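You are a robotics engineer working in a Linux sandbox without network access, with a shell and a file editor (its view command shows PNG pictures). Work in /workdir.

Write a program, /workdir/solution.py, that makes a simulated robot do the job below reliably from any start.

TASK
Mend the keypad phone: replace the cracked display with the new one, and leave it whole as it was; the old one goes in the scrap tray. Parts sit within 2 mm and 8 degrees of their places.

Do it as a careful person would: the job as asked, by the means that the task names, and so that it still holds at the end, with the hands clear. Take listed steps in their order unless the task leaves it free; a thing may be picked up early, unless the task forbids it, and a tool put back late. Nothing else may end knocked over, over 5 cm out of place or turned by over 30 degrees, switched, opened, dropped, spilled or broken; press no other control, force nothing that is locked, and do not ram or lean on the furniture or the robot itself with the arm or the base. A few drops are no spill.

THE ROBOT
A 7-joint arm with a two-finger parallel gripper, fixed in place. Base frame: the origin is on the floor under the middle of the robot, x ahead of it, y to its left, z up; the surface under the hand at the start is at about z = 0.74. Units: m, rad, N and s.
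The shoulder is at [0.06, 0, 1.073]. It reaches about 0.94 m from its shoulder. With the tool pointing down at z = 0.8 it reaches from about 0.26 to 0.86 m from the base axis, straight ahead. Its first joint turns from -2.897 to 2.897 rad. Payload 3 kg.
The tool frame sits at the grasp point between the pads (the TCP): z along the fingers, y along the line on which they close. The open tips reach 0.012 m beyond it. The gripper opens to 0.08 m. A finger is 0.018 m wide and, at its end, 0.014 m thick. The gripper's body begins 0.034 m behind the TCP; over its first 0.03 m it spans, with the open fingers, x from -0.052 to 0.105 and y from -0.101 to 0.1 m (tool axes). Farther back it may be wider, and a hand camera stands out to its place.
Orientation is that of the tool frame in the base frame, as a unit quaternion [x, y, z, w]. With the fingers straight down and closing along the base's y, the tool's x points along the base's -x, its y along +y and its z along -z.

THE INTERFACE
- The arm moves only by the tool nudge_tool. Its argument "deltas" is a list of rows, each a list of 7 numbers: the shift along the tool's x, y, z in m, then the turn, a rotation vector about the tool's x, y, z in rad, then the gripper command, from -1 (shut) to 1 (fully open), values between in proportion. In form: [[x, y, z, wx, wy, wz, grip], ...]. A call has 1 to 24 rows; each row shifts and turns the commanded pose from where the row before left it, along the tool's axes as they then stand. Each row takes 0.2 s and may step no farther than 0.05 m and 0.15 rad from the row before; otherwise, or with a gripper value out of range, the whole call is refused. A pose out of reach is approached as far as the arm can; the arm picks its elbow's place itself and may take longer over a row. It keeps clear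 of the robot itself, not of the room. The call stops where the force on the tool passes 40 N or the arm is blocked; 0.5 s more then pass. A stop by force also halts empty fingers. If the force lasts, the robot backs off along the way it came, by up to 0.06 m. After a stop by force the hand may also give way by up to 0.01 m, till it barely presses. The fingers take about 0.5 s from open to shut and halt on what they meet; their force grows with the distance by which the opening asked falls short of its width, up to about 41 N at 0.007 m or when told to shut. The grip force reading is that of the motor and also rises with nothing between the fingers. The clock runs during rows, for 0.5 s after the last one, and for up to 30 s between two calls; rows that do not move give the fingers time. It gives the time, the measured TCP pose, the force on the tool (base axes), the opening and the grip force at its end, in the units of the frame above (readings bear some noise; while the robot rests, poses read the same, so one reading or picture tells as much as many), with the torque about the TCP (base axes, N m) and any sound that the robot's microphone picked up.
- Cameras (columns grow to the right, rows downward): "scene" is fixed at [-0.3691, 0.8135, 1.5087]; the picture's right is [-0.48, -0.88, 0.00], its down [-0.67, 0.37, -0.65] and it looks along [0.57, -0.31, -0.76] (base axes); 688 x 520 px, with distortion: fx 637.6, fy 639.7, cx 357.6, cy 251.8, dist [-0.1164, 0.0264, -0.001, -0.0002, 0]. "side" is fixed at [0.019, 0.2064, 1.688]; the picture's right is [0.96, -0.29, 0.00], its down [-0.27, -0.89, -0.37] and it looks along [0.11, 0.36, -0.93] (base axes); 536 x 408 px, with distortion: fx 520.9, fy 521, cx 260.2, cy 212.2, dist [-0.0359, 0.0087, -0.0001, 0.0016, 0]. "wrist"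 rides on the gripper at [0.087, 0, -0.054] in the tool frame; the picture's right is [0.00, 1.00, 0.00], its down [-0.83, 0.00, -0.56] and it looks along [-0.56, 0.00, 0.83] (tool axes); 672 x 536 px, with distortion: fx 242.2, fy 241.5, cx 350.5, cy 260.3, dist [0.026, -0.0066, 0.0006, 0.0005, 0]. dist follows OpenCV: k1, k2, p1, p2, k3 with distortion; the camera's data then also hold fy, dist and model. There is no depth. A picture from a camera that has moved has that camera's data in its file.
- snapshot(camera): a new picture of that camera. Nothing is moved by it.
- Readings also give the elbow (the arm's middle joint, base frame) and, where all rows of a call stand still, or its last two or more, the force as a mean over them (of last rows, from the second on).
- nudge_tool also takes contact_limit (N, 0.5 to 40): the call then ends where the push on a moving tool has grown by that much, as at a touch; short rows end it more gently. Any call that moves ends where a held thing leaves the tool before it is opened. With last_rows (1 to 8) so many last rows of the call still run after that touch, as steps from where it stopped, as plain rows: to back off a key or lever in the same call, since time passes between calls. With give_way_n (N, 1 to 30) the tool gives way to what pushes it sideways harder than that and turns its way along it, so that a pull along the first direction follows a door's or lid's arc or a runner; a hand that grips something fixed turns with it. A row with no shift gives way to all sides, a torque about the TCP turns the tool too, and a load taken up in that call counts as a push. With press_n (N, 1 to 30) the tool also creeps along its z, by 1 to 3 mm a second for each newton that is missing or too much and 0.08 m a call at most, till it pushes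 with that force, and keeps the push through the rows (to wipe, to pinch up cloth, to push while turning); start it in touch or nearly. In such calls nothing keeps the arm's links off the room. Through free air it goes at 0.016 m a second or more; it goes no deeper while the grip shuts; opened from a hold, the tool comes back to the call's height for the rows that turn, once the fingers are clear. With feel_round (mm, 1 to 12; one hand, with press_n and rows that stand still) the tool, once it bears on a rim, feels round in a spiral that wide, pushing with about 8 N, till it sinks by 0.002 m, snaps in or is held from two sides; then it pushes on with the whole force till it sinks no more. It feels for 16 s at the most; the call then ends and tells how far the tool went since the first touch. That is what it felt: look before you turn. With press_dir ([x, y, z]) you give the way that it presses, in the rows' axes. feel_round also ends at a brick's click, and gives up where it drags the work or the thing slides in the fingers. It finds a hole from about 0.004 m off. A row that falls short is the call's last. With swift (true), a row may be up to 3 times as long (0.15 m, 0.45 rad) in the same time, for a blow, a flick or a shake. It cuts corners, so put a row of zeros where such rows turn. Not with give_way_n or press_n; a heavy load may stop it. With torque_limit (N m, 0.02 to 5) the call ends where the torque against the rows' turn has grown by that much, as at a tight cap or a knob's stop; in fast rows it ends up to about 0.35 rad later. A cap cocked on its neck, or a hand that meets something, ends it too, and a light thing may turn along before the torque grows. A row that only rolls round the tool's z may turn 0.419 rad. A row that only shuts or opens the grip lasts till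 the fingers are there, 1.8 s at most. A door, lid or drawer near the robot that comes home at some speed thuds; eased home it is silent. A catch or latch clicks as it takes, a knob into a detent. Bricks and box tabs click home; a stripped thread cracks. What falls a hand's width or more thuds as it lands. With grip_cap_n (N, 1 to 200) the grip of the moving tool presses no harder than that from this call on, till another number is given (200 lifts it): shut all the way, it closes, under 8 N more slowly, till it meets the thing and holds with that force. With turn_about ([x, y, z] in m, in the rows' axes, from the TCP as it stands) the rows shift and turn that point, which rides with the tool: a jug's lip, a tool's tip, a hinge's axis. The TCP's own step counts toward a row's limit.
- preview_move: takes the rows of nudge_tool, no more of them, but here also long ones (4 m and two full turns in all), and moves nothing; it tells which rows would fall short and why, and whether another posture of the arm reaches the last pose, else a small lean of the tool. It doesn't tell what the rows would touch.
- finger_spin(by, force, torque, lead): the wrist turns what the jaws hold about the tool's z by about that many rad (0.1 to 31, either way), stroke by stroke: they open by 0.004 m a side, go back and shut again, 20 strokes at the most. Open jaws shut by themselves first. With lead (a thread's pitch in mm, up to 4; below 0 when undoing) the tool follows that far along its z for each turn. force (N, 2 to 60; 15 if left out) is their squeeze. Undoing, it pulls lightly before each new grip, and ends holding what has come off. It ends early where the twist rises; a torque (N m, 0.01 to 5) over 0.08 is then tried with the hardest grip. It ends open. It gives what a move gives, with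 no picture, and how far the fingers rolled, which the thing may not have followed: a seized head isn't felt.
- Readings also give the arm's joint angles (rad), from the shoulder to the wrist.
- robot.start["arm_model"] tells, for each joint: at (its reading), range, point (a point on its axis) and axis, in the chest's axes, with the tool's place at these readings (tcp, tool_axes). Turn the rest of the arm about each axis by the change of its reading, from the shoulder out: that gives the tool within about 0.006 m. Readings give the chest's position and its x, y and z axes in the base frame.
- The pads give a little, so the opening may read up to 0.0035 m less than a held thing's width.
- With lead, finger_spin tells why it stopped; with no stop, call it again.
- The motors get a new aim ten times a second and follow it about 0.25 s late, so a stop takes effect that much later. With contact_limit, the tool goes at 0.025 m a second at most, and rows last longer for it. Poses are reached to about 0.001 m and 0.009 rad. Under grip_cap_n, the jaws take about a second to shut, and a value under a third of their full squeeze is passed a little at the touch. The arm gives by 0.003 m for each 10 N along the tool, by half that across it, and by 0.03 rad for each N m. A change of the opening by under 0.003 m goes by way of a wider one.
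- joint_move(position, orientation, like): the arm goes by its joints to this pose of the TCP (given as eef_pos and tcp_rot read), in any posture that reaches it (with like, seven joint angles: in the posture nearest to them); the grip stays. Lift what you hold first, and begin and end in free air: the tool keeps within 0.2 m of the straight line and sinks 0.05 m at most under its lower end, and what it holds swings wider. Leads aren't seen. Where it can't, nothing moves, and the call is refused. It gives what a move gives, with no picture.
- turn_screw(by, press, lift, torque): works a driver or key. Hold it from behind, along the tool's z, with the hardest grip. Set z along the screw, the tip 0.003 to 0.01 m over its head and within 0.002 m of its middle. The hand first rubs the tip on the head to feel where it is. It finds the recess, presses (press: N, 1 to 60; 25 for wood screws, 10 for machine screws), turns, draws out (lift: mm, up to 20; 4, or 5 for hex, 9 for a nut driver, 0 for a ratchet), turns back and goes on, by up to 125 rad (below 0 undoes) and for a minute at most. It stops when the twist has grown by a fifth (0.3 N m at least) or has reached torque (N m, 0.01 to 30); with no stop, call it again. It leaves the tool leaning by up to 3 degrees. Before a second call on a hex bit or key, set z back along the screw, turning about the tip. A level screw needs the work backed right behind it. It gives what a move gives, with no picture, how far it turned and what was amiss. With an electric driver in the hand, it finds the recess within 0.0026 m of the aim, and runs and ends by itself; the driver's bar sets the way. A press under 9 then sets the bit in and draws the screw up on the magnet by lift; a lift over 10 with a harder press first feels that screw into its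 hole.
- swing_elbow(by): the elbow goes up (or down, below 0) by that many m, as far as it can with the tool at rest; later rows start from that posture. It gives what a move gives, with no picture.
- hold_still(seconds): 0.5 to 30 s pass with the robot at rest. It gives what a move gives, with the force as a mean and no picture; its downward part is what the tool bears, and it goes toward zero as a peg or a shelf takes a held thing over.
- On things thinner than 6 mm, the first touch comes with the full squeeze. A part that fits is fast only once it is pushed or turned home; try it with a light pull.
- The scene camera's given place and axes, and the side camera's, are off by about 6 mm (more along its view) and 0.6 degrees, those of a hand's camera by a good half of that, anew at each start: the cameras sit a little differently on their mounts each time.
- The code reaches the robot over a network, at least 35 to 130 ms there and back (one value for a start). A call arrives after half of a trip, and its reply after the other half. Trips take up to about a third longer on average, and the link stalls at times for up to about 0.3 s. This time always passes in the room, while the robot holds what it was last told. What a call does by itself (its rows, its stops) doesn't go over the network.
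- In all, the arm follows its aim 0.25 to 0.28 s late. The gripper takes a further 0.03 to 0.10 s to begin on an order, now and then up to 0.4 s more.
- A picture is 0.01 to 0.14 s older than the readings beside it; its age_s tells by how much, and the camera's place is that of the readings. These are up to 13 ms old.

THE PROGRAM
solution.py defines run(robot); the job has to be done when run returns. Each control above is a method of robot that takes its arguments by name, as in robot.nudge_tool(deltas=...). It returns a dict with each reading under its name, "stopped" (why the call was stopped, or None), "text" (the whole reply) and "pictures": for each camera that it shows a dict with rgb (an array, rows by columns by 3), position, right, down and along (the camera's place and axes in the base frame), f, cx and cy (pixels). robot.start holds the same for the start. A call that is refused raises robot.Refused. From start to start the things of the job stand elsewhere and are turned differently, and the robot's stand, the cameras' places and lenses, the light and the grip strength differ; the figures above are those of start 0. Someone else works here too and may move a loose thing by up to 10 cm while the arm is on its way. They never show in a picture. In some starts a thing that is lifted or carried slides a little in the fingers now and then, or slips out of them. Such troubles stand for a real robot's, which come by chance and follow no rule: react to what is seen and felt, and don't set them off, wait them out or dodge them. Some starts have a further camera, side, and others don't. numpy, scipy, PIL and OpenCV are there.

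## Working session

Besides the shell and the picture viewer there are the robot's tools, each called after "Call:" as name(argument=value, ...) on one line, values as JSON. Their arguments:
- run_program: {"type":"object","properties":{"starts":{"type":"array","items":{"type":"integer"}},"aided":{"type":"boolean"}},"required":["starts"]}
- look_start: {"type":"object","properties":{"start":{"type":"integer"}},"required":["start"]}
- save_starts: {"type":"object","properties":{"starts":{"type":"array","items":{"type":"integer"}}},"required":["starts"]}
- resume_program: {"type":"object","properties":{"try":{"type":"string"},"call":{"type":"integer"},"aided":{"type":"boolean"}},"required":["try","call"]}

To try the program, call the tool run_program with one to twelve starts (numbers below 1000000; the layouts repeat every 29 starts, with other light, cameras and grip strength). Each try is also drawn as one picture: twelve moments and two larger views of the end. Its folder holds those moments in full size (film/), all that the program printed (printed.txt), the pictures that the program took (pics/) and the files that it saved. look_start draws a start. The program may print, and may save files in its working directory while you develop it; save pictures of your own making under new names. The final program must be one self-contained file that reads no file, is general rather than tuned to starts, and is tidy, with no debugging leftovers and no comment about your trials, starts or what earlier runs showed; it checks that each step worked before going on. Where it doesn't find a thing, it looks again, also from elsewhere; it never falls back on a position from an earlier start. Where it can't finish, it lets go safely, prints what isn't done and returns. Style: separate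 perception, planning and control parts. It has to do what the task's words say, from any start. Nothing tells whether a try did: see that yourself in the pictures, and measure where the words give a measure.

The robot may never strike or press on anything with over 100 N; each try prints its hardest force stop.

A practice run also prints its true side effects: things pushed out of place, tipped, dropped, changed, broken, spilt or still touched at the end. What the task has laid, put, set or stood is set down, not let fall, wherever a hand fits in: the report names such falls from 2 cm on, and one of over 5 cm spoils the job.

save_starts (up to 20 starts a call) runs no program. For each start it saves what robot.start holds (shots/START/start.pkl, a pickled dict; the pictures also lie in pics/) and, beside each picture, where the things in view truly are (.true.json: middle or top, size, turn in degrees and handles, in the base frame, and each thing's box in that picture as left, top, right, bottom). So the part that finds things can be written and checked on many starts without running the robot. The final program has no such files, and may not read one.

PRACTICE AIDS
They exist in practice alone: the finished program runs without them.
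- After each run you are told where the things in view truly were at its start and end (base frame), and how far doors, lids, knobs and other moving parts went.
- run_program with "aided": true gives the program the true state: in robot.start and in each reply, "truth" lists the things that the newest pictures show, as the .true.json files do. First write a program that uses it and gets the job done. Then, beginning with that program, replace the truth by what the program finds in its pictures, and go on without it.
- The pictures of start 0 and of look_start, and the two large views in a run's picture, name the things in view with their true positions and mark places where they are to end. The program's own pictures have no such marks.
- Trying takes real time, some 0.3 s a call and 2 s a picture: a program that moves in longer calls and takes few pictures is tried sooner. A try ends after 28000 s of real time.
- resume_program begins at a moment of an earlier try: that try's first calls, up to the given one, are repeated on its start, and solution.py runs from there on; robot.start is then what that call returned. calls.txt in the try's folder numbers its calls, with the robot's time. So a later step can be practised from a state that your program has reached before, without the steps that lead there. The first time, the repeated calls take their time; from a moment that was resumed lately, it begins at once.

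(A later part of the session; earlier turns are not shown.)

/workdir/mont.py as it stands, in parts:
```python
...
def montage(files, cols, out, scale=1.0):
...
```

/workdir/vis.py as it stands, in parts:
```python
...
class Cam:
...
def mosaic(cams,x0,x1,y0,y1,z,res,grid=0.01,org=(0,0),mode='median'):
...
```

```bash
cd /workdir; cat vis.py; cat ba2.py; cat mont.py; nproc; free -g; python -c "import cv2, scipy, numpy; print(cv2.__version__, scipy.__version__, numpy.__version__)"
```

```text
import numpy as np, cv2, pickle
from scipy.spatial.transform import Rotation as Rot
np.set_printoptions(suppress=True,linewidth=200,precision=4)
def orth(M):
    u,s,v=np.linalg.svd(M); return u@v
class Cam:
    def __init__(s,pic,he=None,pos=None):
        s.rgb=pic['rgb']; s.R=orth(np.array([pic['right'],pic['down'],pic['along']]).T); s.p=np.array(pic['position'],float) if pos is None else pos
        s.f=np.array([pic['f'],pic.get('fy',pic['f'])]); s.c=np.array([pic['cx'],pic['cy']]); s.d=np.array(pic.get('dist',np.zeros(5)))
        if he is not None:
            s.p=s.p+s.R@he[:3]; s.R=s.R@Rot.from_rotvec(he[3:6]).as_matrix()
    def proj(s,P):
        q=(np.asarray(P)-s.p)@s.R
        z=np.maximum(q[...,2],1e-4); x=q[...,0]/z; y=q[...,1]/z; r2=np.minimum(x*x+y*y,4)
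        k1,k2,p1,p2,k3=s.d; k=1+r2*(k1+r2*(k2+r2*k3))
        return np.stack([x*k+2*p1*x*y+p2*(r2+2*x*x),y*k+p1*(r2+2*y*y)+2*p2*x*y],-1)*s.f+s.c
    def ray(s,uv):
        K=np.array([[s.f[0],0,s.c[0]],[0,s.f[1],s.c[1]],[0,0,1]])
        n=cv2.undistortPoints(np.asarray(uv,float).reshape(-1,1,2),K,s.d).reshape(-1,2)
        return np.c_[n,np.ones(len(n))]@s.R.T
    def plane(s,uv,z):
        r=s.ray(uv); return s.p+r*((z-s.p[2])/r[:,2])[:,None]
    def ortho(s,x0,x1,y0,y1,z,res,interp=cv2.INTER_CUBIC):
        X,Y=np.meshgrid(np.arange(x0,x1+res/2,res),np.arange(y1,y0-res/2,-res))
        uv=s.proj(np.stack([X,Y,np.full_like(X,z)],-1)).astype(np.float32)
        return cv2.remap(s.rgb,uv[...,0],uv[...,1],interp),uv
def mosaic(cams,x0,x1,y0,y1,z,res,grid=0.01,org=(0,0),mode='median'):
    S=[]
    for c in cams:
        im,uv=c.ortho(x0,x1,y0,y1,z,res)
        m=((uv[...,0]>2)&(uv[...,0]<669)&(uv[...,1]>2)&(uv[...,1]<445)&~((uv[...,1]>322)&(np.abs(uv[...,0]-350)>75)))
        im=im.astype(np.float32); im[~m]=np.nan; S.append(im)
    import warnings; warnings.simplefilter('ignore')
    M=np.nanmedian(S,0) if mode=='median' else np.nanmean(S,0)
    M=np.nan_to_num(M).astype(np.uint8)[...,::-1].copy()
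    if grid:
        for k in range(int(np.ceil((x0-org[0])/grid)),int((x1-org[0])/grid)+1):
            u=int(round((k*grid+org[0]-x0)/res)); cv2.line(M,(u,0),(u,8),(0,255,255)); cv2.putText(M,f'{k*grid*1000:.0f}',(u-8,20),0,0.35,(0,255,255))
            for j in range(int(np.ceil((y0-org[1])/grid)),int((y1-org[1])/grid)+1):
                v=int(round((y1-j*grid-org[1])/res)); cv2.drawMarker(M,(u,v),(0,255,255),cv2.MARKER_CROSS,3)
        for j in range(int(np.ceil((y0-org[1])/grid)),int((y1-org[1])/grid)+1):
            v=int(round((y1-j*grid-org[1])/res)); cv2.putText(M,f'{j*grid*1000:.0f}',(0,v+4),0,0.35,(0,255,255))
    return M
from vis import *
import sys
from scipy.optimize import least_squares
L=pickle.load(open(sys.argv[1]+'/log.pkl','rb'))
vi,ti,uv=pickle.load(open(sys.argv[1]+'/tracks.pkl','rb'))
N=len(L)
c0=[Cam(l['pic']) for l in L]
nrm=np.zeros((len(uv),3))
for i in range(N): nrm[vi==i]=c0[i].ray(uv[vi==i])@c0[i].R
E=np.array([l['state']['eef_pos'] for l in L]); ER=Rot.from_quat([l['state']['tcp_rot'] for l in L]).as_matrix()
CP=np.array([c.p for c in c0]); CR=np.array([c.R for c in c0])
# relation between tcp reading and camera reading
A=np.concatenate([np.c_[CR[i],np.eye(3)] for i in range(N)]); b=(CP-E).ravel()
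x=np.linalg.lstsq(A,b,rcond=None)[0]; print('cam-eef: in cam axes',x[:3],'base',x[3:],'rms',(A@x-b).reshape(-1,3).std(0)*1000)
tcam=x[:3]
rel=Rot.from_matrix(np.einsum('nji,njk->nik',ER,CR)); m=rel.mean(); print('rel rot',m.as_matrix(),'scatter',(m.inv()*rel).as_rotvec().std(0)*1000)
w=np.ones(len(uv))
def resid(P,R,ret=False):
    d=np.einsum('nij,nj->ni',R[vi],nrm); d/=np.linalg.norm(d,axis=1)[:,None]
    M=(np.eye(3)-d[:,:,None]*d[:,None,:])*w[:,None,None]
    A=np.zeros((ti.max()+1,3,3)); b=np.zeros((ti.max()+1,3))
    np.add.at(A,ti,M); np.add.at(b,ti,np.einsum('nij,nj->ni',M,P[vi]))
    X=np.linalg.solve(A+1e-12*np.eye(3),b[...,None])[...,0]
    q=np.einsum('nji,nj->ni',R[vi],X[ti]-P[vi])
    r=(q[:,:2]/q[:,2:]-nrm[:,:2])*242
    return (r,X) if ret else (r*np.sqrt(w)[:,None]).ravel()
def model(name,x):
    R=CR@Rot.from_rotvec(x[3:6]).as_matrix()
    if name=='cam': return CP+CR@x[:3],R
    if name=='eef': return E+CR@(tcam+x[:3]),R
    if name=='eefR': 
        C=ER@m.as_matrix(); return E+C@(tcam+x[:3]),C@Rot.from_rotvec(x[3:6]).as_matrix()
    if name=='cam+baserot': return CP+CR@x[:3],Rot.from_rotvec(x[6:9]).as_matrix()@R
    if name=='cam+scale': return CP+CR@x[:3]+(CP-CP.mean(0))*x[6:9],R
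for name,n in (('cam',6),('eef',6),('eefR',6),('cam+baserot',9),('cam+scale',9)):
    x=np.zeros(n); w[:]=1
    for it in range(6):
        x=least_squares(lambda x:resid(*model(name,x)),x,x_scale=1e-3).x
        r,X=resid(*model(name,x),ret=True); e=np.linalg.norm(r,axis=1); w=1/(1+(e/(2 if it<1 else 0.6))**2)**2
    print(name,x*1000,'median px',np.median(e))
    if name=='cam':
        he=x.copy(); print('per view',np.array([np.r_[(r[vi==i]*w[vi==i,None]).sum(0)/w[vi==i].sum()] for i in range(N)]).T.round(2))
np.save(sys.argv[1]+'/he.npy',he)
import sys, cv2, numpy as np
def montage(files, cols, out, scale=1.0):
    ims=[cv2.imread(f) if isinstance(f,str) else f for f in files]
    ims=[cv2.resize(i,None,fx=scale,fy=scale,interpolation=cv2.INTER_AREA if scale<1 else cv2.INTER_CUBIC) for i in ims]
    h=max(i.shape[0] for i in ims); w=max(i.shape[1] for i in ims)
    rows=(len(ims)+cols-1)//cols
    M=np.zeros((rows*h,cols*w,3),np.uint8)
    for k,i in enumerate(ims):
        M[(k//cols)*h:(k//cols)*h+i.shape[0],(k%cols)*w:(k%cols)*w+i.shape[1]]=i
    cv2.imwrite(out,M)
if __name__=='__main__':
    montage(sys.argv[4:],int(sys.argv[2]),sys.argv[1],float(sys.argv[3]))
2
               total        used        free      shared  buff/cache   available
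Mem:               3           0           3           0           0           3
Swap:              0           0           0
4.12.0 1.16.1 2.3.5
```

```bash
cd /workdir; ls v runs runs/013_start0 runs/013_start0/pics; cat shots/0/pics/000_scene.true.json | head -c 5000; cat runs/013_start0/printed.txt | cut -c1-250
```

```text
runs:
003_start0
004_start0
005_start0
006_start0
007_start0
008_start0
009_start0
010_start0
011_start0
012_start0
013_start0

runs/013_start0:
calls.txt
film
film.png
log.pkl
pics
printed.txt
solution.py

runs/013_start0/pics:
000_scene.json
000_scene.png
000_side.json
000_side.png
000_wrist.json
000_wrist.png
018_wrist.json
018_wrist.png
049_wrist.json
049_wrist.png
068_wrist.json
068_wrist.png
114_wrist.json
114_wrist.png
124_wrist.json
124_wrist.png
127_wrist.json
127_wrist.png
150_wrist.json
150_wrist.png
162_wrist.json
162_wrist.png
166_wrist.json
166_wrist.png
176_wrist.json
176_wrist.png
198_wrist.json
198_wrist.png
201_wrist.json
201_wrist.png
220_wrist.json
220_wrist.png
241_wrist.json
241_wrist.png
245_wrist.json
245_wrist.png

v:
a.png
b.png
scenes1.png
{"time_s": 0.0, "things": [{"name": "new display", "centre": [0.197, 0.468, 0.755], "size": [0.036, 0.042, 0.004], "yaw": 8.0, "tilt": 0, "foot_top_z": [0.753, 0.757], "box": [358, 221, 393, 248]}, {"name": "keypad", "centre": [0.12, 0.572, 0.774], "size": [0.04, 0.049, 0.008], "yaw": 0.0, "tilt": 0, "foot_top_z": [0.77, 0.778], "box": [319, 271, 359, 301]}, {"name": "menu rocker", "centre": [0.12, 0.588, 0.777], "size": [0.015, 0.012, 0.005], "yaw": 0.0, "tilt": 0, "foot_top_z": [0.775, 0.78], "box": [323, 284, 335, 296]}, {"name": "display frame", "centre": [0.12, 0.625, 0.773], "size": [0.039, 0.06, 0.005], "yaw": 0.0, "tilt": 0, "foot_top_z": [0.77, 0.775]}, {"name": "front cover",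 "centre": [0.12, 0.6, 0.774], "size": [0.05, 0.116, 0.008], "yaw": 0.0, "tilt": 0, "foot_top_z": [0.77, 0.778], "box": [278, 267, 365, 324]}, {"name": "cracked display", "centre": [0.12, 0.621, 0.772], "size": [0.036, 0.042, 0.004], "yaw": 0.0, "tilt": 0, "foot_top_z": [0.77, 0.774], "box": [291, 287, 323, 313]}, {"name": "scrap", "top": [0.237, 0.643, 0.744], "size": [0.104, 0.094], "yaw": -46.0}, {"name": "thumb nut", "centre": [-0.193, 0.529, 0.752], "size": [0.027, 0.027, 0.014], "yaw": 180.0, "tilt": 0, "foot_top_z": [0.745, 0.759], "box": [479, 451, 503, 475]}, {"name": "nylon washer", "centre": [-0.238, 0.481, 0.755], "size": [0.02, 0.02, 0.004], "yaw": 0.0, "tilt": 0, "foot_top_z": [0.753, 0.757], "box": [536, 466, 553, 484]}, {"name": "thumb nut", "centre": [-0.193, 0.582, 0.752], "size": [0.027, 0.027, 0.014], "yaw": 180.0, "tilt": 0, "foot_top_z": [0.745, 0.759], "box": [443, 472, 467, 497]}, {"name": "nylon washer", "centre": [-0.238, 0.547, 0.755], "size": [0.02, 0.02, 0.004], "yaw": 0.0, "tilt": 0, "foot_top_z": [0.753, 0.757], "box": [492, 493, 510, 512]}, {"name": "work rest", "centre": [-0.035, 0.585, 0.75], "size": [0.15, 0.26, 0.02], "yaw": 0.0, "tilt": 0, "foot_top_z": [0.74, 0.759], "box": [272, 307, 498, 481]}, {"name": "corner block", "centre": [-0.301, 0.48, 0.753], "size": [0.029, 0.029, 0.017], "yaw": 0.0, "tilt": 0, "foot_top_z": [0.745, 0.762], "box": [560, 502, 590, 528]}, {"name": "thumb nut", "centre": [-0.193, 0.634, 0.752], "size": [0.027, 0.027, 0.014], "yaw": 180.0, "tilt": 0, "foot_top_z": [0.745, 0.759], "box": [406, 494, 429, 519]}, {"name": "nylon washer", "centre": [-0.238, 0.613, 0.755], "size": [0.02, 0.02, 0.004], "yaw": 0.0, "tilt": 0, "foot_top_z": [0.753, 0.757], "box": [445, 521, 463, 531]}, {"name": "fittings board", "centre":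 [-0.25, 0.58, 0.746], "size": [0.15, 0.27, 0.013], "yaw": 0.0, "tilt": 0, "foot_top_z": [0.74, 0.753], "box": [350, 423, 615, 531]}]}grip 0.06 [0.1219, 0.5986, 0.8207] F [-0.7, 0.6, 0.4] M [-0.02, 0.03, -0.04] op 0.0597 0.0  {'mean force': [-0.16, 0.02, -0.2]} t 6.0
fine(0) err [ 0.2  0.5 -0.1] [0.1202, 0.5998, 0.7837] F [-0.5, -0.1, 0.2] M [0.0, -0.02, -0.01] op 0.0597 0.0   t 8.2
grip 0 [0.1202, 0.5998, 0.7837] F [0.2, -1.4, 0.5] M [-0.03, -0.03, -0.03] op 0.0493 40.6  {'mean force': [0.28, 0.13, 0.08]} t 10.4
lift err [ 0.3 -0.7 -0.7] [0.1204, 0.5989, 0.789] F [-0.1, 0.1, -0.8] M [0.01, -0.01, 0.0] op 0.0493 40.8  {'heard': 'pop'} t 12.2
fine(0) err [ 0.3 -0.4 -0.3] [0.0003, 0.6389, 0.7705] F [0.1, -0.1, 0.1] M [-0.01, 0.0, -0.01] op 0.0493 40.8   t 17.4
set err [-0.2 -0.1  4. ] [-0.0002, 0.6392, 0.7668] F [-1.2, -0.3, 0.3] M [-0.02, 0.01, -0.01] op 0.0493 40.7 stopped in row 5: the force on the tool   t 19.0
grip 0.06 [-0.0002, 0.6392, 0.7667] F [-0.2, 0.9, 0.0] M [-0.01, -0.02, -0.02] op 0.0604 0.2  {'mean force': [0.05, 0.04, 0.16]} t 20.2
   truth front cover ([0.0, 0.64, 0.757], [0.05, 0.116, 0.008], 0.0, 0, [0.753, 0.761])
grip 0.048 [0.1214, 0.5709, 0.8184] F [0.2, 0.2, 0.2] M [0.01, 0.01, -0.01] op 0.0482 0.1  {'mean force': [-0.07, -0.15, -0.03]} t 24.3
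fine(11) err [ 0.   0.3 -0.5] [0.12, 0.5716, 0.784] F [0.4, -1.1, 0.2] M [0.01, 0.0, 0.0] op 0.0482 0.0   t 36.0
grip 0 [0.1202, 0.5716, 0.784] F [-0.2, -1.5, 0.6] M [-0.02, 0.02, -0.03] op 0.0422 20.9  {'mean force': [0.15, 0.24, -0.11]} t 38.0
lift err [-1.  -0.4 -0.2] [0.119, 0.5707, 0.7906] F [-0.1, -0.2, -0.3] M [-0.01, 0.01, -0.01] op 0.039 18.5   t 40.4
fine(0) err [ 0.1  0.1 -0.5] [-0.0749, 0.6764, 0.771] F [-0.5, 0.4, -0.6] M [0.0, 0.02, 0.02] op 0.039 18.8   t 46.1
set err [-0.4  0.9  4. ] [-0.0754, 0.6772, 0.7675] F [0.0, 0.7, 0.3] M [0.01, 0.02, 0.0] op 0.039 19.0 stopped in row 7: the force on the tool   t 48.0
grip 0.048 [-0.0754, 0.6772, 0.7675] F [1.3, -1.5, -0.8] M [-0.03, 0.01, 0.04] op 0.048 0.0  {'mean force': [0.03, -0.18, 0.08]} t 49.4
   truth keypad ([-0.076, 0.678, 0.757], [0.04, 0.049, 0.008], 0.0, 0, [0.753, 0.761])
   truth menu rocker ([-0.075, 0.694, 0.76], [0.015, 0.012, 0.005], 0.0, 0, [0.758, 0.763])
grip 0.047 [0.1213, 0.623, 0.8198] F [0.2, 0.8, -1.3] M [-0.04, 0.01, 0.01] op 0.0469 0.1  {'mean force': [-0.08, 0.24, 0.03]} t 54.2
fine(1) err [ 0.3 -0.4  0.1] [0.1203, 0.6214, 0.7843] F [0.2, -0.3, -0.3] M [-0.01, 0.0, -0.02] op 0.0469 0.0   t 57.2
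grip 0 [0.1203, 0.6213, 0.7844] F [0.6, 0.2, 0.7] M [-0.03, 0.03, 0.01] op 0.0388 18.9  {'mean force': [0.18, 0.24, -0.08]} t 59.2
lift err [-0.2 -1.1 -0.7] [0.12, 0.6206, 0.7896] F [-0.1, -0.2, 0.7] M [0.0, -0.01, -0.02] op 0.0388 19.3  {'heard': 'pop'} t 61.0
fine(0) err [-0.1 -0.6 -0.8] [-0.0751, 0.5987, 0.7702] F [-0.1, 0.1, -0.6] M [-0.01, -0.03, 0.02] op 0.0388 19.0   t 66.4
set err [-0.1  1.4  4.3] [-0.0751, 0.6007, 0.7673] F [-0.4, 0.8, 0.9] M [0.02, 0.01, 0.02] op 0.0388 19.6 stopped in row 5: the force on the tool   t 68.0
grip 0.047 [-0.0751, 0.6007, 0.7673] F [1.0, -1.1, 0.6] M [0.03, 0.01, 0.0] op 0.0468 0.0  {'mean force': [-0.05, -0.01, 0.06]} t 69.4
   truth display frame ([-0.075, 0.604, 0.756], [0.039, 0.06, 0.005], 0.0, 0, [0.753, 0.758])
   truth ear speaker ([-0.075, 0.628, 0.757], [0.016, 0.009, 0.004], 0.0, 0, [0.755, 0.759])
grip 0.044 [0.1188, 0.6231, 0.821] F [0.4, 1.2, 0.5] M [0.02, -0.03, 0.01] op 0.0438 0.0  {'mean force': [-0.22, -0.01, 0.15]} t 73.5
fine(7) err [ 0.5 -0.2  0.1] [0.1205, 0.6206, 0.7841] F [0.0, -0.3, 0.1] M [0.0, 0.03, 0.0] op 0.0438 0.1   t 81.3
grip 0 [0.1203, 0.6208, 0.7833] F [-1.8, 0.3, -0.2] M [-0.02, 0.02, 0.01] op 0.0383 17.5  {'mean force': [-0.49, 0.41, 0.11]} t 83.1
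lift err [ 0.2 -0.1 -6.5] [0.1203, 0.6207, 0.7835] F [-0.6, 2.2, -12.4] M [0.07, -0.01, -0.12] op 0.0378 17.4   t 84.9
fine(0) err [-0.1  0.1  0. ] [0.2369, 0.6431, 0.762] F [-0.6, -0.4, -0.4] M [-0.01, 0.0, -0.02] op 0.0351 18.3   t 89.8
set err [0.5 0.5 4.7] [0.2375, 0.6435, 0.7587] F [-0.1, 0.3, 0.1] M [0.01, -0.04, 0.04] op 0.0351 18.3 stopped in row 6: the force on the tool   t 91.7
grip 0.044 [0.2369, 0.6425, 0.7584] F [0.5, 0.2, 0.2] M [0.0, -0.03, 0.0] op 0.0439 0.0  {'mean force': [0.13, -0.01, 0.21]} t 93.0
grip 0.044 [0.195, 0.4677, 0.8189] F [0.7, 0.3, -0.1] M [0.03, 0.01, -0.01] op 0.0439 0.0  {'mean force': [-0.13, -0.1, -0.03]} t 97.2
fine(11) err [-0.3 -0.4 -0.2] [0.1967, 0.4671, 0.7668] F [0.0, 1.1, 0.2] M [-0.01, -0.04, 0.02] op 0.0439 0.1   t 108.4
grip 0 [0.1967, 0.4671, 0.7667] F [0.4, -0.2, 0.0] M [0.0, 0.02, 0.01] op 0.0353 19.7  {'mean force': [0.07, -0.03, -0.12]} t 110.4
lift err [-0.2 -1.6 -0.1] [0.1966, 0.466, 0.7726] F [0.9, 0.1, -0.6] M [-0.04, -0.01, -0.02] op 0.0353 20.2   t 112.2
   truth new display ([0.197, 0.465, 0.81], [0.036, 0.042, 0.004], 9.0, 1, [0.807, 0.812])
=== display
fine(0) err [-0.1 -0.1 -0.1] [0.1189, 0.6197, 0.7912] F [0.6, 0.0, 0.0] M [-0.02, 0.03, 0.03] op 0.0353 19.4   t 117.6
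down [-1.9 -2.1 -0. ] [0.1186, 0.6192, 0.7853] F [0.3, 0.1, 2.9] M [-0.04, -0.04, -0.03] op 0.0353 20.4  {'mean force': [-0.27, -0.29, 0.68]} t 119.6
slid [ 0.1 -0.6 -0.4] [0.1206, 0.6207, 0.7849] F [-0.2, -3.4, 1.6] M [0.0, -0.02, -0.01] op 0.0353 19.8  {'mean force': [-1.06, -3.04, 2.33]} t 122.0
flat [ 0.5 -0.1 -0.3] [0.1205, 0.6207, 0.7837] F [0.4, -0.4, 2.9] M [-0.08, -0.06, 0.0] op 0.0353 19.2  {'mean force': [-0.23, -1.16, 2.37]} t 124.6
home [ 0.5 -0.2 -0.3] [0.1205, 0.6206, 0.7837] F [-0.1, 0.5, 6.0] M [-0.08, -0.06, 0.0] op 0.0353 19.9  {'mean force': [0.7, 0.39, 6.18]} t 126.6
   truth new display ([0.12, 0.621, 0.772], [0.036, 0.042, 0.004], 0.0, 1, [0.77, 0.775])
grip 0.044 [0.1204, 0.6205, 0.7838] F [0.2, 0.5, -0.3] M [0.03, -0.01, 0.0] op 0.0441 0.1  {'mean force': [0.14, 0.04, 0.16]} t 128.3
   truth new display ([0.12, 0.621, 0.772], [0.036, 0.042, 0.004], 0.0, 0, [0.77, 0.774])
=== frame
grip 0.047 [-0.0765, 0.5997, 0.8189] F [0.9, 0.3, -0.3] M [-0.01, 0.02, -0.02] op 0.0469 0.1  {'mean force': [0.04, 0.11, -0.15]} t 132.2
fine(11) err [-0.1 -0.9  0.2] [-0.0751, 0.5984, 0.7672] F [0.5, 0.7, -0.4] M [0.05, 0.0, -0.02] op 0.0469 0.0   t 144.1
grip 0 [-0.0751, 0.5984, 0.7671] F [-0.5, 0.7, -0.5] M [0.02, 0.02, 0.01] op 0.0389 20.1  {'mean force': [0.09, 0.32, 0.1]} t 146.1
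lift err [-1.1  1.  -1.1] [-0.0758, 0.6, 0.772] F [0.0, 0.1, 0.3] M [0.03, 0.02, -0.02] op 0.0389 20.4   t 147.9
   truth display frame ([-0.077, 0.604, 0.807], [0.039, 0.06, 0.005], 0.0, 0, [0.805, 0.81])
   truth ear speaker ([-0.078, 0.629, 0.809], [0.016, 0.009, 0.004], -1.0, 4, [0.807, 0.812])
fine(3) err [0.5 0.1 0.7] [0.1225, 0.6239, 0.7924] F [-0.7, -0.3, 0.2] M [-0.01, -0.05, 0.0] op 0.0389 20.4   t 155.9
down [1.9 1.7 1.4] [0.1224, 0.624, 0.7871] F [0.2, 0.5, 2.8] M [-0.09, -0.07, 0.01] op 0.0389 20.0  {'mean force': [-0.04, 0.11, 0.86]} t 157.9
slid [-0.5 -1.5  1.5] [0.12, 0.6208, 0.7872] F [-0.5, -0.3, 2.0] M [-0.05, -0.02, 0.0] op 0.0389 20.0  {'mean force': [0.01, 0.03, 2.35]} t 160.3
flat [-0.3 -1.4  3.5] [0.1197, 0.6204, 0.7877] F [0.4, 0.4, 2.8] M [-0.07, 0.01, -0.04] op 0.0389 20.1  {'mean force': [-0.19, 0.14, 3.05]} t 162.7
home [ 0.4 -0.1  1.3] [0.1204, 0.6217, 0.7855] F [-0.5, -2.2, 10.3] M [-0.12, 0.0, -0.02] op 0.0389 20.1  {'mean force': [-0.5, -3.37, 10.68]} t 164.7
   truth display frame ([0.12, 0.627, 0.774], [0.039, 0.06, 0.005], 0.0, 4, [0.77, 0.779])
   truth ear speaker ([0.12, 0.652, 0.775], [0.016, 0.009, 0.004], -2.0, 5, [0.772, 0.778])
   truth new display ([0.121, 0.621, 0.772], [0.036, 0.042, 0.004], 0.0, 1, [0.77, 0.774])
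grip 0.047 [0.1201, 0.6218, 0.7856] F [1.0, -0.3, 0.4] M [0.01, 0.02, 0.0] op 0.0468 0.0  {'mean force': [0.02, -0.05, 0.06]} t 167.6
   truth display frame ([0.121, 0.627, 0.775], [0.039, 0.06, 0.005], 0.0, 4, [0.77, 0.779])
=== keypad
grip 0.048 [-0.0765, 0.675, 0.82] F [0.2, 0.0, -0.3] M [0.01, 0.0, -0.01] op 0.0478 0.0  {'mean force': [-0.01, -0.23, -0.11]} t 172.2
fine(1) err [-0.4  0.  -0.3] [-0.0754, 0.6763, 0.7672] F [-0.9, 0.6, 0.0] M [0.0, -0.01, 0.01] op 0.0478 0.1   t 175.4
grip 0 [-0.0754, 0.6763, 0.7673] F [-0.5, 0.3, -0.2] M [-0.02, 0.02, -0.03] op 0.0389 18.9  {'mean force': [0.21, -0.07, 0.0]} t 177.4
lift err [ 0.5 -0.1 -0.9] [-0.0746, 0.6762, 0.7724] F [-0.3, 0.2, -0.6] M [0.01, 0.0, 0.01] op 0.0389 18.4   t 179.2
   truth keypad ([-0.073, 0.677, 0.809], [0.04, 0.049, 0.008], 0.0, 2, [0.804, 0.814])
   truth menu rocker ([-0.073, 0.693, 0.813], [0.015, 0.012, 0.005], 1.0, 6, [0.809, 0.816])
fine(11) err [-0.8  0.   1.7] [0.1182, 0.5723, 0.7937] F [-0.5, 0.4, 0.3] M [-0.01, 0.01, -0.03] op 0.0389 19.7   t 194.6
down [-1.8  2.2  0.5] [0.1187, 0.573, 0.7865] F [-0.5, -0.2, 1.0] M [0.01, -0.01, 0.0] op 0.0389 18.7  {'mean force': [0.01, 0.16, 0.11]} t 196.6
slid [-0.4 -0.8 -0.9] [0.1201, 0.57, 0.7851] F [-0.1, -0.2, -0.5] M [0.0, 0.0, 0.0] op 0.0389 19.4  {'mean force': [-0.27, 0.14, 0.82]} t 199.0
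flat [ 0.3 -0.5 -0.2] [0.1203, 0.5708, 0.7843] F [0.4, 1.4, 3.3] M [0.05, 0.07, 0.02] op 0.0389 19.1  {'mean force': [-0.07, -0.06, 2.47]} t 201.6
home [ 0.  -0.1 -0.2] [0.12, 0.5712, 0.7843] F [1.2, -4.3, 5.4] M [0.07, 0.02, 0.02] op 0.0389 19.3  {'mean force': [1.2, -2.58, 6.12]} t 203.6
   truth keypad ([0.12, 0.573, 0.775], [0.04, 0.049, 0.008], 0.0, 1, [0.77, 0.779])
   truth menu rocker ([0.121, 0.589, 0.778], [0.015, 0.012, 0.005], 1.0, 5, [0.775, 0.781])
grip 0.048 [0.1201, 0.571, 0.7844] F [0.3, -0.4, -0.1] M [0.03, -0.01, 0.0] op 0.048 0.1  {'mean force': [-0.06, 0.07, -0.14]} t 205.3
   truth keypad ([0.12, 0.573, 0.775], [0.04, 0.049, 0.008], 0.0, 1, [0.77, 0.779])
=== cover
grip 0.06 [-0.0015, 0.6381, 0.8187] F [0.2, 0.0, 0.2] M [0.0, -0.03, 0.01] op 0.0599 0.1  {'mean force': [0.01, 0.2, -0.24]} t 209.2
fine(9) err [-0.3 -0.5  0.3] [-0.0003, 0.6388, 0.7671] F [0.0, -0.7, 0.2] M [-0.01, -0.02, -0.01] op 0.0599 0.0   t 218.9
grip 0 [0.0008, 0.6386, 0.7673] F [-0.7, 0.1, -0.9] M [-0.01, 0.02, -0.02] op 0.0493 40.8  {'mean force': [-0.1, 0.11, -0.11]} t 220.7
lift err [ 1.8 -1.5  0.2] [0.0018, 0.6377, 0.7732] F [-0.2, 0.5, -0.4] M [-0.02, -0.02, 0.0] op 0.0493 41.0   t 222.5
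   truth front cover ([0.001, 0.638, 0.812], [0.05, 0.116, 0.008], 0.0, 2, [0.807, 0.817])
fine(11) err [-0.1 -0.8 -0.3] [0.1219, 0.6003, 0.7914] F [1.5, -0.4, -0.3] M [0.0, -0.03, 0.03] op 0.0493 40.5   t 237.4
down [ 1.3  0.6 -0.3] [0.1218, 0.6002, 0.7854] F [-2.4, -0.1, 2.1] M [0.11, 0.05, 0.0] op 0.0493 41.1  {'mean force': [-0.56, -0.37, 0.49]} t 239.3
slid [ 0.4 -0.5 -0.5] [0.1209, 0.5991, 0.7852] F [1.4, 4.2, 2.9] M [0.11, -0.02, -0.01] op 0.0493 41.1  {'mean force': [1.07, 4.57, 1.94]} t 241.7
flat [-0.4 -1.2  1.6] [0.1196, 0.5981, 0.7854] F [1.7, 2.4, 1.7] M [0.12, -0.05, -0.03] op 0.0493 41.0  {'mean force': [1.15, 1.79, 2.29]} t 244.1
home [ 0.2  0.2 -0.3] [0.1202, 0.5995, 0.7835] F [2.5, -1.6, 14.2] M [0.09, 0.67, -0.02] op 0.0491 41.0  {'mean force': [2.16, -2.4, 14.28], 'heard': 'snap'} t 246.1
   truth front cover ([0.12, 0.6, 0.774], [0.05, 0.116, 0.008], 0.0, 1, [0.77, 0.778])
   truth keypad ([0.12, 0.572, 0.774], [0.04, 0.049, 0.008], 0.0, 0, [0.77, 0.778])
   truth menu rocker ([0.12, 0.587, 0.777], [0.015, 0.012, 0.005], 0.0, 0, [0.775, 0.78])
grip 0.06 [0.1203, 0.5994, 0.7835] F [0.3, 0.9, -0.2] M [-0.03, 0.0, -0.04] op 0.0606 0.0  {'mean force': [-0.05, 0.07, 0.04], 'heard': 'pop'} t 248.5
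   truth front cover ([0.12, 0.6, 0.774], [0.05, 0.116, 0.008], 0.0, 0, [0.77, 0.778])
```

View /workdir/start0/pics/000_scene.png

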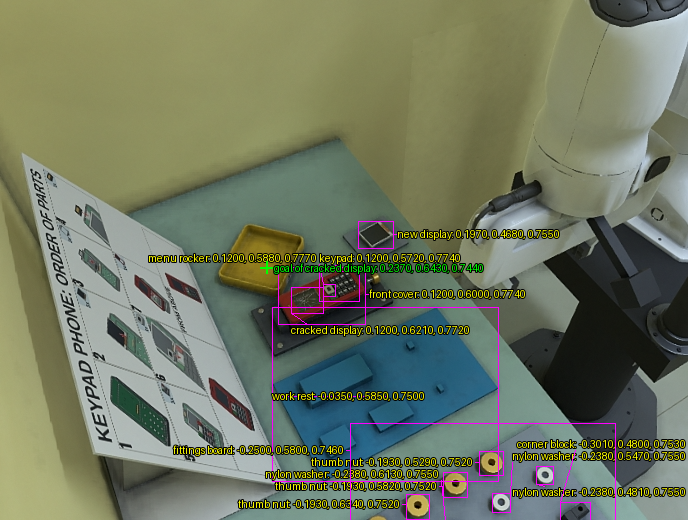

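```bash
cd /workdir; python - <<'E'
import pickle,cv2,numpy as np
from mont import montage
for r in ('008','009','010','011','013'):
    L=pickle.load(open(f'runs/{r}_start0/log.pkl','rb'))
    print(r,[(i,l['tag'],[round(x,3) for x in l['state']['eef_pos']]) for i,l in enumerate(L)])
L=pickle.load(open('runs/013_start0/log.pkl','rb'))
montage([L[i]['pic']['rgb'][...,::-1].copy() for i in (3,5,6,7,9,12)],3,'v/a.png',0.9)
E
```

```text
008 [(0, '[0.12 0.59 0.77] 0.17 0 0', [0.121, 0.582, 0.857]), (1, '[0.12 0.59 0.77] 0.22 0 0.35', [0.121, 0.599, 0.902]), (2, '[0.12 0.59 0.77] 0.17 0.7 0', [0.126, 0.585, 0.858]), (3, '[0.12 0.59 0.77] 0.22 0.7 0.35', [0.115, 0.598, 0.903]), (4, '[0.12 0.59 0.77] 0.17 1.4 0', [0.128, 0.589, 0.857]), (5, '[0.12 0.59 0.77] 0.22 1.4 0.35', [0.111, 0.591, 0.904]), (6, '[0.12 0.59 0.77] 0.17 -0.7 0', [0.115, 0.583, 0.857]), (7, '[0.12 0.59 0.77] 0.22 -0.7 0.35', [0.129, 0.597, 0.903]), (8, '[0.12 0.59 0.77] 0.17 -1.4 0', [0.112, 0.589, 0.858]), (9, '[0.12 0.59 0.77] 0.22 -1.4 0.35', [0.131, 0.592, 0.902]), (10, '[0.12 0.59 0.77] 0.17 0 0.55', [0.12, 0.628, 0.847]), (11, '[0.12 0.59 0.77] 0.2 0 0', [0.087, 0.563, 0.876]), (12, '[0.12 0.59 0.77] 0.2 0 0', [0.154, 0.566, 0.876]), (13, '[-0.035  0.63   0.755] 0.19 0 0', [-0.035, 0.609, 0.858]), (14, '[-0.035  0.63   0.755] 0.24 0 0.35', [-0.033, 0.634, 0.907]), (15, '[-0.035  0.63   0.755] 0.19 0.8 0', [-0.021, 0.617, 0.859]), (16, '[-0.035  0.63   0.755] 0.24 0.8 0.35', [-0.039, 0.633, 0.907]), (17, '[-0.035  0.63   0.755] 0.19 1.4 0', [-0.016, 0.626, 0.859]), (18, '[-0.035  0.63   0.755] 0.24 1.4 0.35', [-0.038, 0.63, 0.908]), (19, '[-0.035  0.63   0.755] 0.19 -0.8 0', [-0.049, 0.617, 0.859]), (20, '[-0.035  0.63   0.755] 0.24 -0.8 0.35', [-0.03, 0.634, 0.908]), (21, '[-0.035  0.63   0.755] 0.19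 -1.4 0', [-0.053, 0.627, 0.859]), (22, '[-0.035  0.63   0.755] 0.24 -1.4 0.35', [-0.031, 0.63, 0.908]), (23, '[-0.035  0.53   0.755] 0.18 0 0', [-0.035, 0.517, 0.852]), (24, '[-0.035  0.53   0.755] 0.18 1.0 0', [-0.023, 0.522, 0.851]), (25, '[-0.035  0.53   0.755] 0.18 -1.0 0', [-0.046, 0.523, 0.851]), (26, '[0.197 0.468 0.755] 0.16 0 0', [0.195, 0.465, 0.835]), (27, '[0.197 0.468 0.755] 0.16 1.0 0', [0.199, 0.466, 0.835]), (28, '[0.197 0.468 0.755] 0.16 -1.0 0', [0.195, 0.467, 0.835]), (29, '[0.197 0.468 0.755] 0.16 0 0.5', [0.198, 0.503, 0.826]), (30, '[0.237 0.643 0.744] 0.22 0 0.2', [0.236, 0.63, 0.88]), (31, '[0.237 0.643 0.744] 0.22 0.6 0.2', [0.241, 0.635, 0.877]), (32, '[0.237 0.643 0.744] 0.22 -0.6 0.2', [0.232, 0.635, 0.877])]
009 [(0, 'cover held', [0.119, 0.6, 0.821]), (1, 'cover down', [0.0, 0.639, 0.766]), (2, 'released', [0.0, 0.639, 0.766]), (3, 'open low', [0.118, 0.595, 0.823]), (4, 'open low', [0.108, 0.591, 0.825]), (5, 'open low', [0.102, 0.581, 0.826]), (6, 'open low', [0.098, 0.601, 0.818]), (7, 'open low', [0.12, 0.619, 0.817]), (8, 'open low', [0.143, 0.602, 0.818]), (9, 'open low', [0.136, 0.582, 0.827]), (10, 'open low', [0.131, 0.592, 0.825]), (11, 'open high', [0.12, 0.653, 0.828]), (12, 'open high', [0.107, 0.646, 0.825]), (13, 'open high', [0.102, 0.637, 0.826]), (14, 'open high', [0.098, 0.657, 0.819]), (15, 'open high', [0.119, 0.673, 0.816]), (16, 'open high', [0.141, 0.657, 0.818]), (17, 'open high', [0.137, 0.635, 0.826]), (18, 'open high', [0.132, 0.645, 0.825]), (19, 'cover', [-0.002, 0.657, 0.825]), (20, 'cover', [-0.013, 0.652, 0.825]), (21, 'cover', [-0.017, 0.641, 0.825]), (22, 'cover', [-0.022, 0.661, 0.818]), (23, 'cover', [-0.0, 0.678, 0.815]), (24, 'cover', [0.023, 0.663, 0.817]), (25, 'cover', [0.018, 0.641, 0.823]), (26, 'cover',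 [0.013, 0.652, 0.824])]
010 [(0, 'keypad gripped', [0.12, 0.571, 0.783]), (1, 'keypad lifted', [0.12, 0.571, 0.783]), (2, 'keypad held', [0.119, 0.571, 0.82]), (3, 'keypad down', [-0.075, 0.675, 0.767]), (4, 'keypad released', [-0.075, 0.675, 0.767]), (5, 'no keypad', [0.119, 0.614, 0.824]), (6, 'no keypad', [0.109, 0.611, 0.824]), (7, 'no keypad', [0.103, 0.601, 0.824]), (8, 'no keypad', [0.098, 0.62, 0.817]), (9, 'no keypad', [0.121, 0.638, 0.815]), (10, 'no keypad', [0.143, 0.62, 0.817]), (11, 'no keypad', [0.136, 0.601, 0.824]), (12, 'no keypad', [0.133, 0.611, 0.824]), (13, 'frame gripped', [0.12, 0.625, 0.783]), (14, 'frame lifted', [0.12, 0.625, 0.79]), (15, 'frame held', [0.122, 0.624, 0.821]), (16, 'frame down', [-0.076, 0.599, 0.766]), (17, 'frame released', [-0.075, 0.6, 0.766]), (18, 'no frame', [0.122, 0.637, 0.826]), (19, 'no frame', [0.108, 0.632, 0.825]), (20, 'no frame', [0.104, 0.621, 0.823]), (21, 'no frame', [0.099, 0.64, 0.817]), (22, 'no frame', [0.12, 0.657, 0.814]), (23, 'no frame', [0.143, 0.642, 0.816]), (24, 'no frame', [0.138, 0.622, 0.825]), (25, 'no frame', [0.132, 0.631, 0.824]), (26, 'frame on rest', [-0.075, 0.622, 0.824]), (27, 'frame on rest', [-0.087, 0.617, 0.824]), (28, 'frame on rest', [-0.092, 0.606, 0.825]), (29, 'frame on rest', [-0.097, 0.625, 0.817]), (30, 'frame on rest', [-0.074, 0.643, 0.815]), (31, 'frame on rest', [-0.051, 0.627, 0.817]), (32, 'frame on rest', [-0.058, 0.607, 0.824]), (33, 'frame on rest', [-0.062, 0.617, 0.825])]
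011 [(0, 'old gripped', [0.12, 0.62, 0.784]), (1, 'old held', [0.119, 0.62, 0.817]), (2, 'old down', [0.238, 0.641, 0.758]), (3, 'old released', [0.238, 0.641, 0.758]), (4, 'bare', [0.12, 0.635, 0.821]), (5, 'bare', [0.106, 0.632, 0.822]), (6, 'bare', [0.102, 0.623, 0.823]), (7, 'bare', [0.096, 0.642, 0.816]), (8, 'bare', [0.119, 0.659, 0.813]), (9, 'bare', [0.141, 0.643, 0.816]), (10, 'bare', [0.135, 0.623, 0.824]), (11, 'bare', [0.13, 0.633, 0.824]), (12, 'new', [0.194, 0.483, 0.823]), (13, 'new', [0.183, 0.48, 0.824]), (14, 'new', [0.178, 0.469, 0.825]), (15, 'new', [0.172, 0.49, 0.817]), (16, 'new', [0.195, 0.507, 0.815]), (17, 'new', [0.218, 0.489, 0.817]), (18, 'new', [0.212, 0.469, 0.823]), (19, 'new', [0.207, 0.48, 0.824]), (20, 'new gripped', [0.197, 0.468, 0.767]), (21, 'new held', [0.196, 0.469, 0.82]), (22, 'new above', [0.12, 0.621, 0.789]), (23, 'new pressed', [0.118, 0.622, 0.784])]
013 [(0, '', [0.0, 0.64, 0.819]), (1, '', [-0.075, 0.675, 0.819]), (2, '', [-0.076, 0.601, 0.82]), (3, '', [0.197, 0.465, 0.821]), (4, 'home', [0.12, 0.621, 0.784]), (5, 'display in', [0.12, 0.62, 0.819]), (6, '', [-0.076, 0.599, 0.818]), (7, 'home', [0.12, 0.622, 0.785]), (8, 'frame in', [0.118, 0.622, 0.818]), (9, '', [-0.073, 0.675, 0.819]), (10, 'home', [0.12, 0.571, 0.784]), (11, 'keypad in', [0.119, 0.571, 0.821]), (12, '', [0.001, 0.637, 0.822]), (13, 'home', [0.12, 0.6, 0.783]), (14, 'cover in', [0.12, 0.598, 0.82])]
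```

View /workdir/v/a.png

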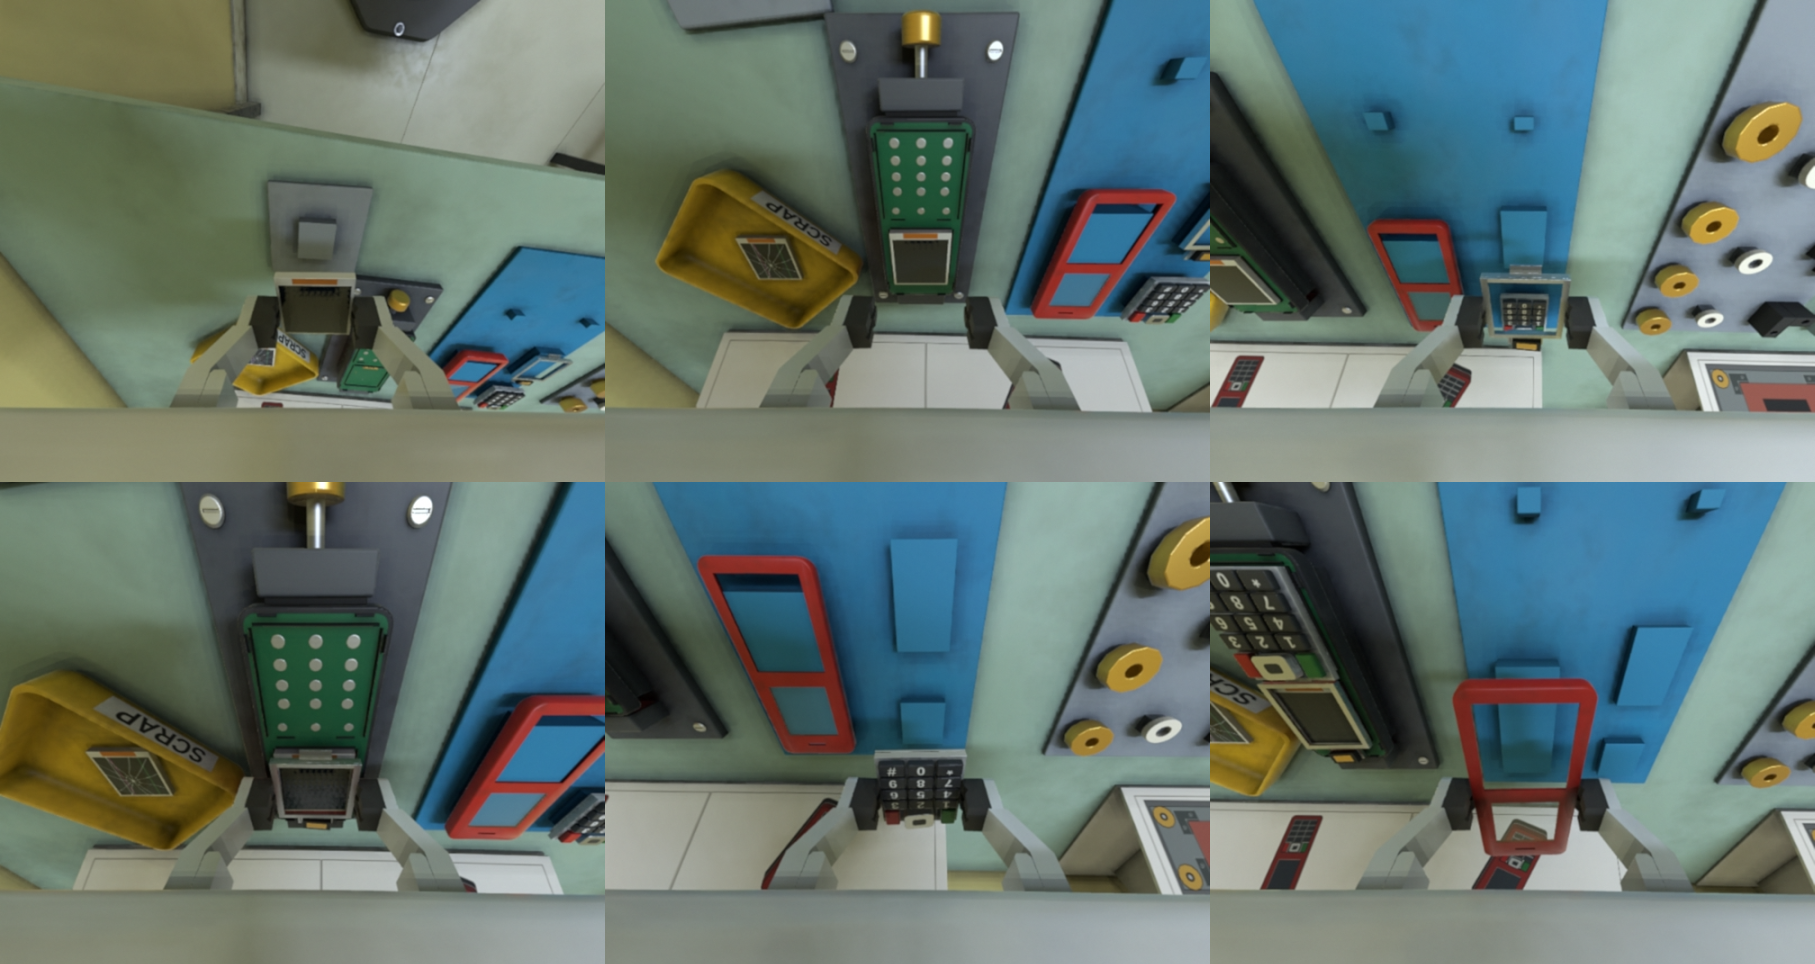

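```bash
cd /workdir; cat > mz.py <<'E'
from vis import *
from mont import montage
he=np.load('runs/008_start0/he.npy')
def load(r,*tags):
    L=pickle.load(open(f'runs/{r}_start0/log.pkl','rb'))
    return [Cam(l['pic'],he) for l in L if any(l['tag'].startswith(t) for t in tags)]
E
python - <<'E'
from mz import *
o=(0.12,0.6)
def mz(c,z,y0=-0.062,y1=0.062,res=0.00011,g=1.0):
    M=mosaic(c,o[0]-0.028,o[0]+0.028,o[1]+y0,o[1]+y1,z,res,org=o,mode='mean')
    return (255*(M/255.)**g).astype(np.uint8)
montage([mz(load('011','bare'),0.7705,g=0.7),mz(load('010','no frame'),0.7742,g=0.7),mz(load('010','no keypad'),0.775,g=0.7)],3,'v/a.png')
E
```

```text
(no output)
```

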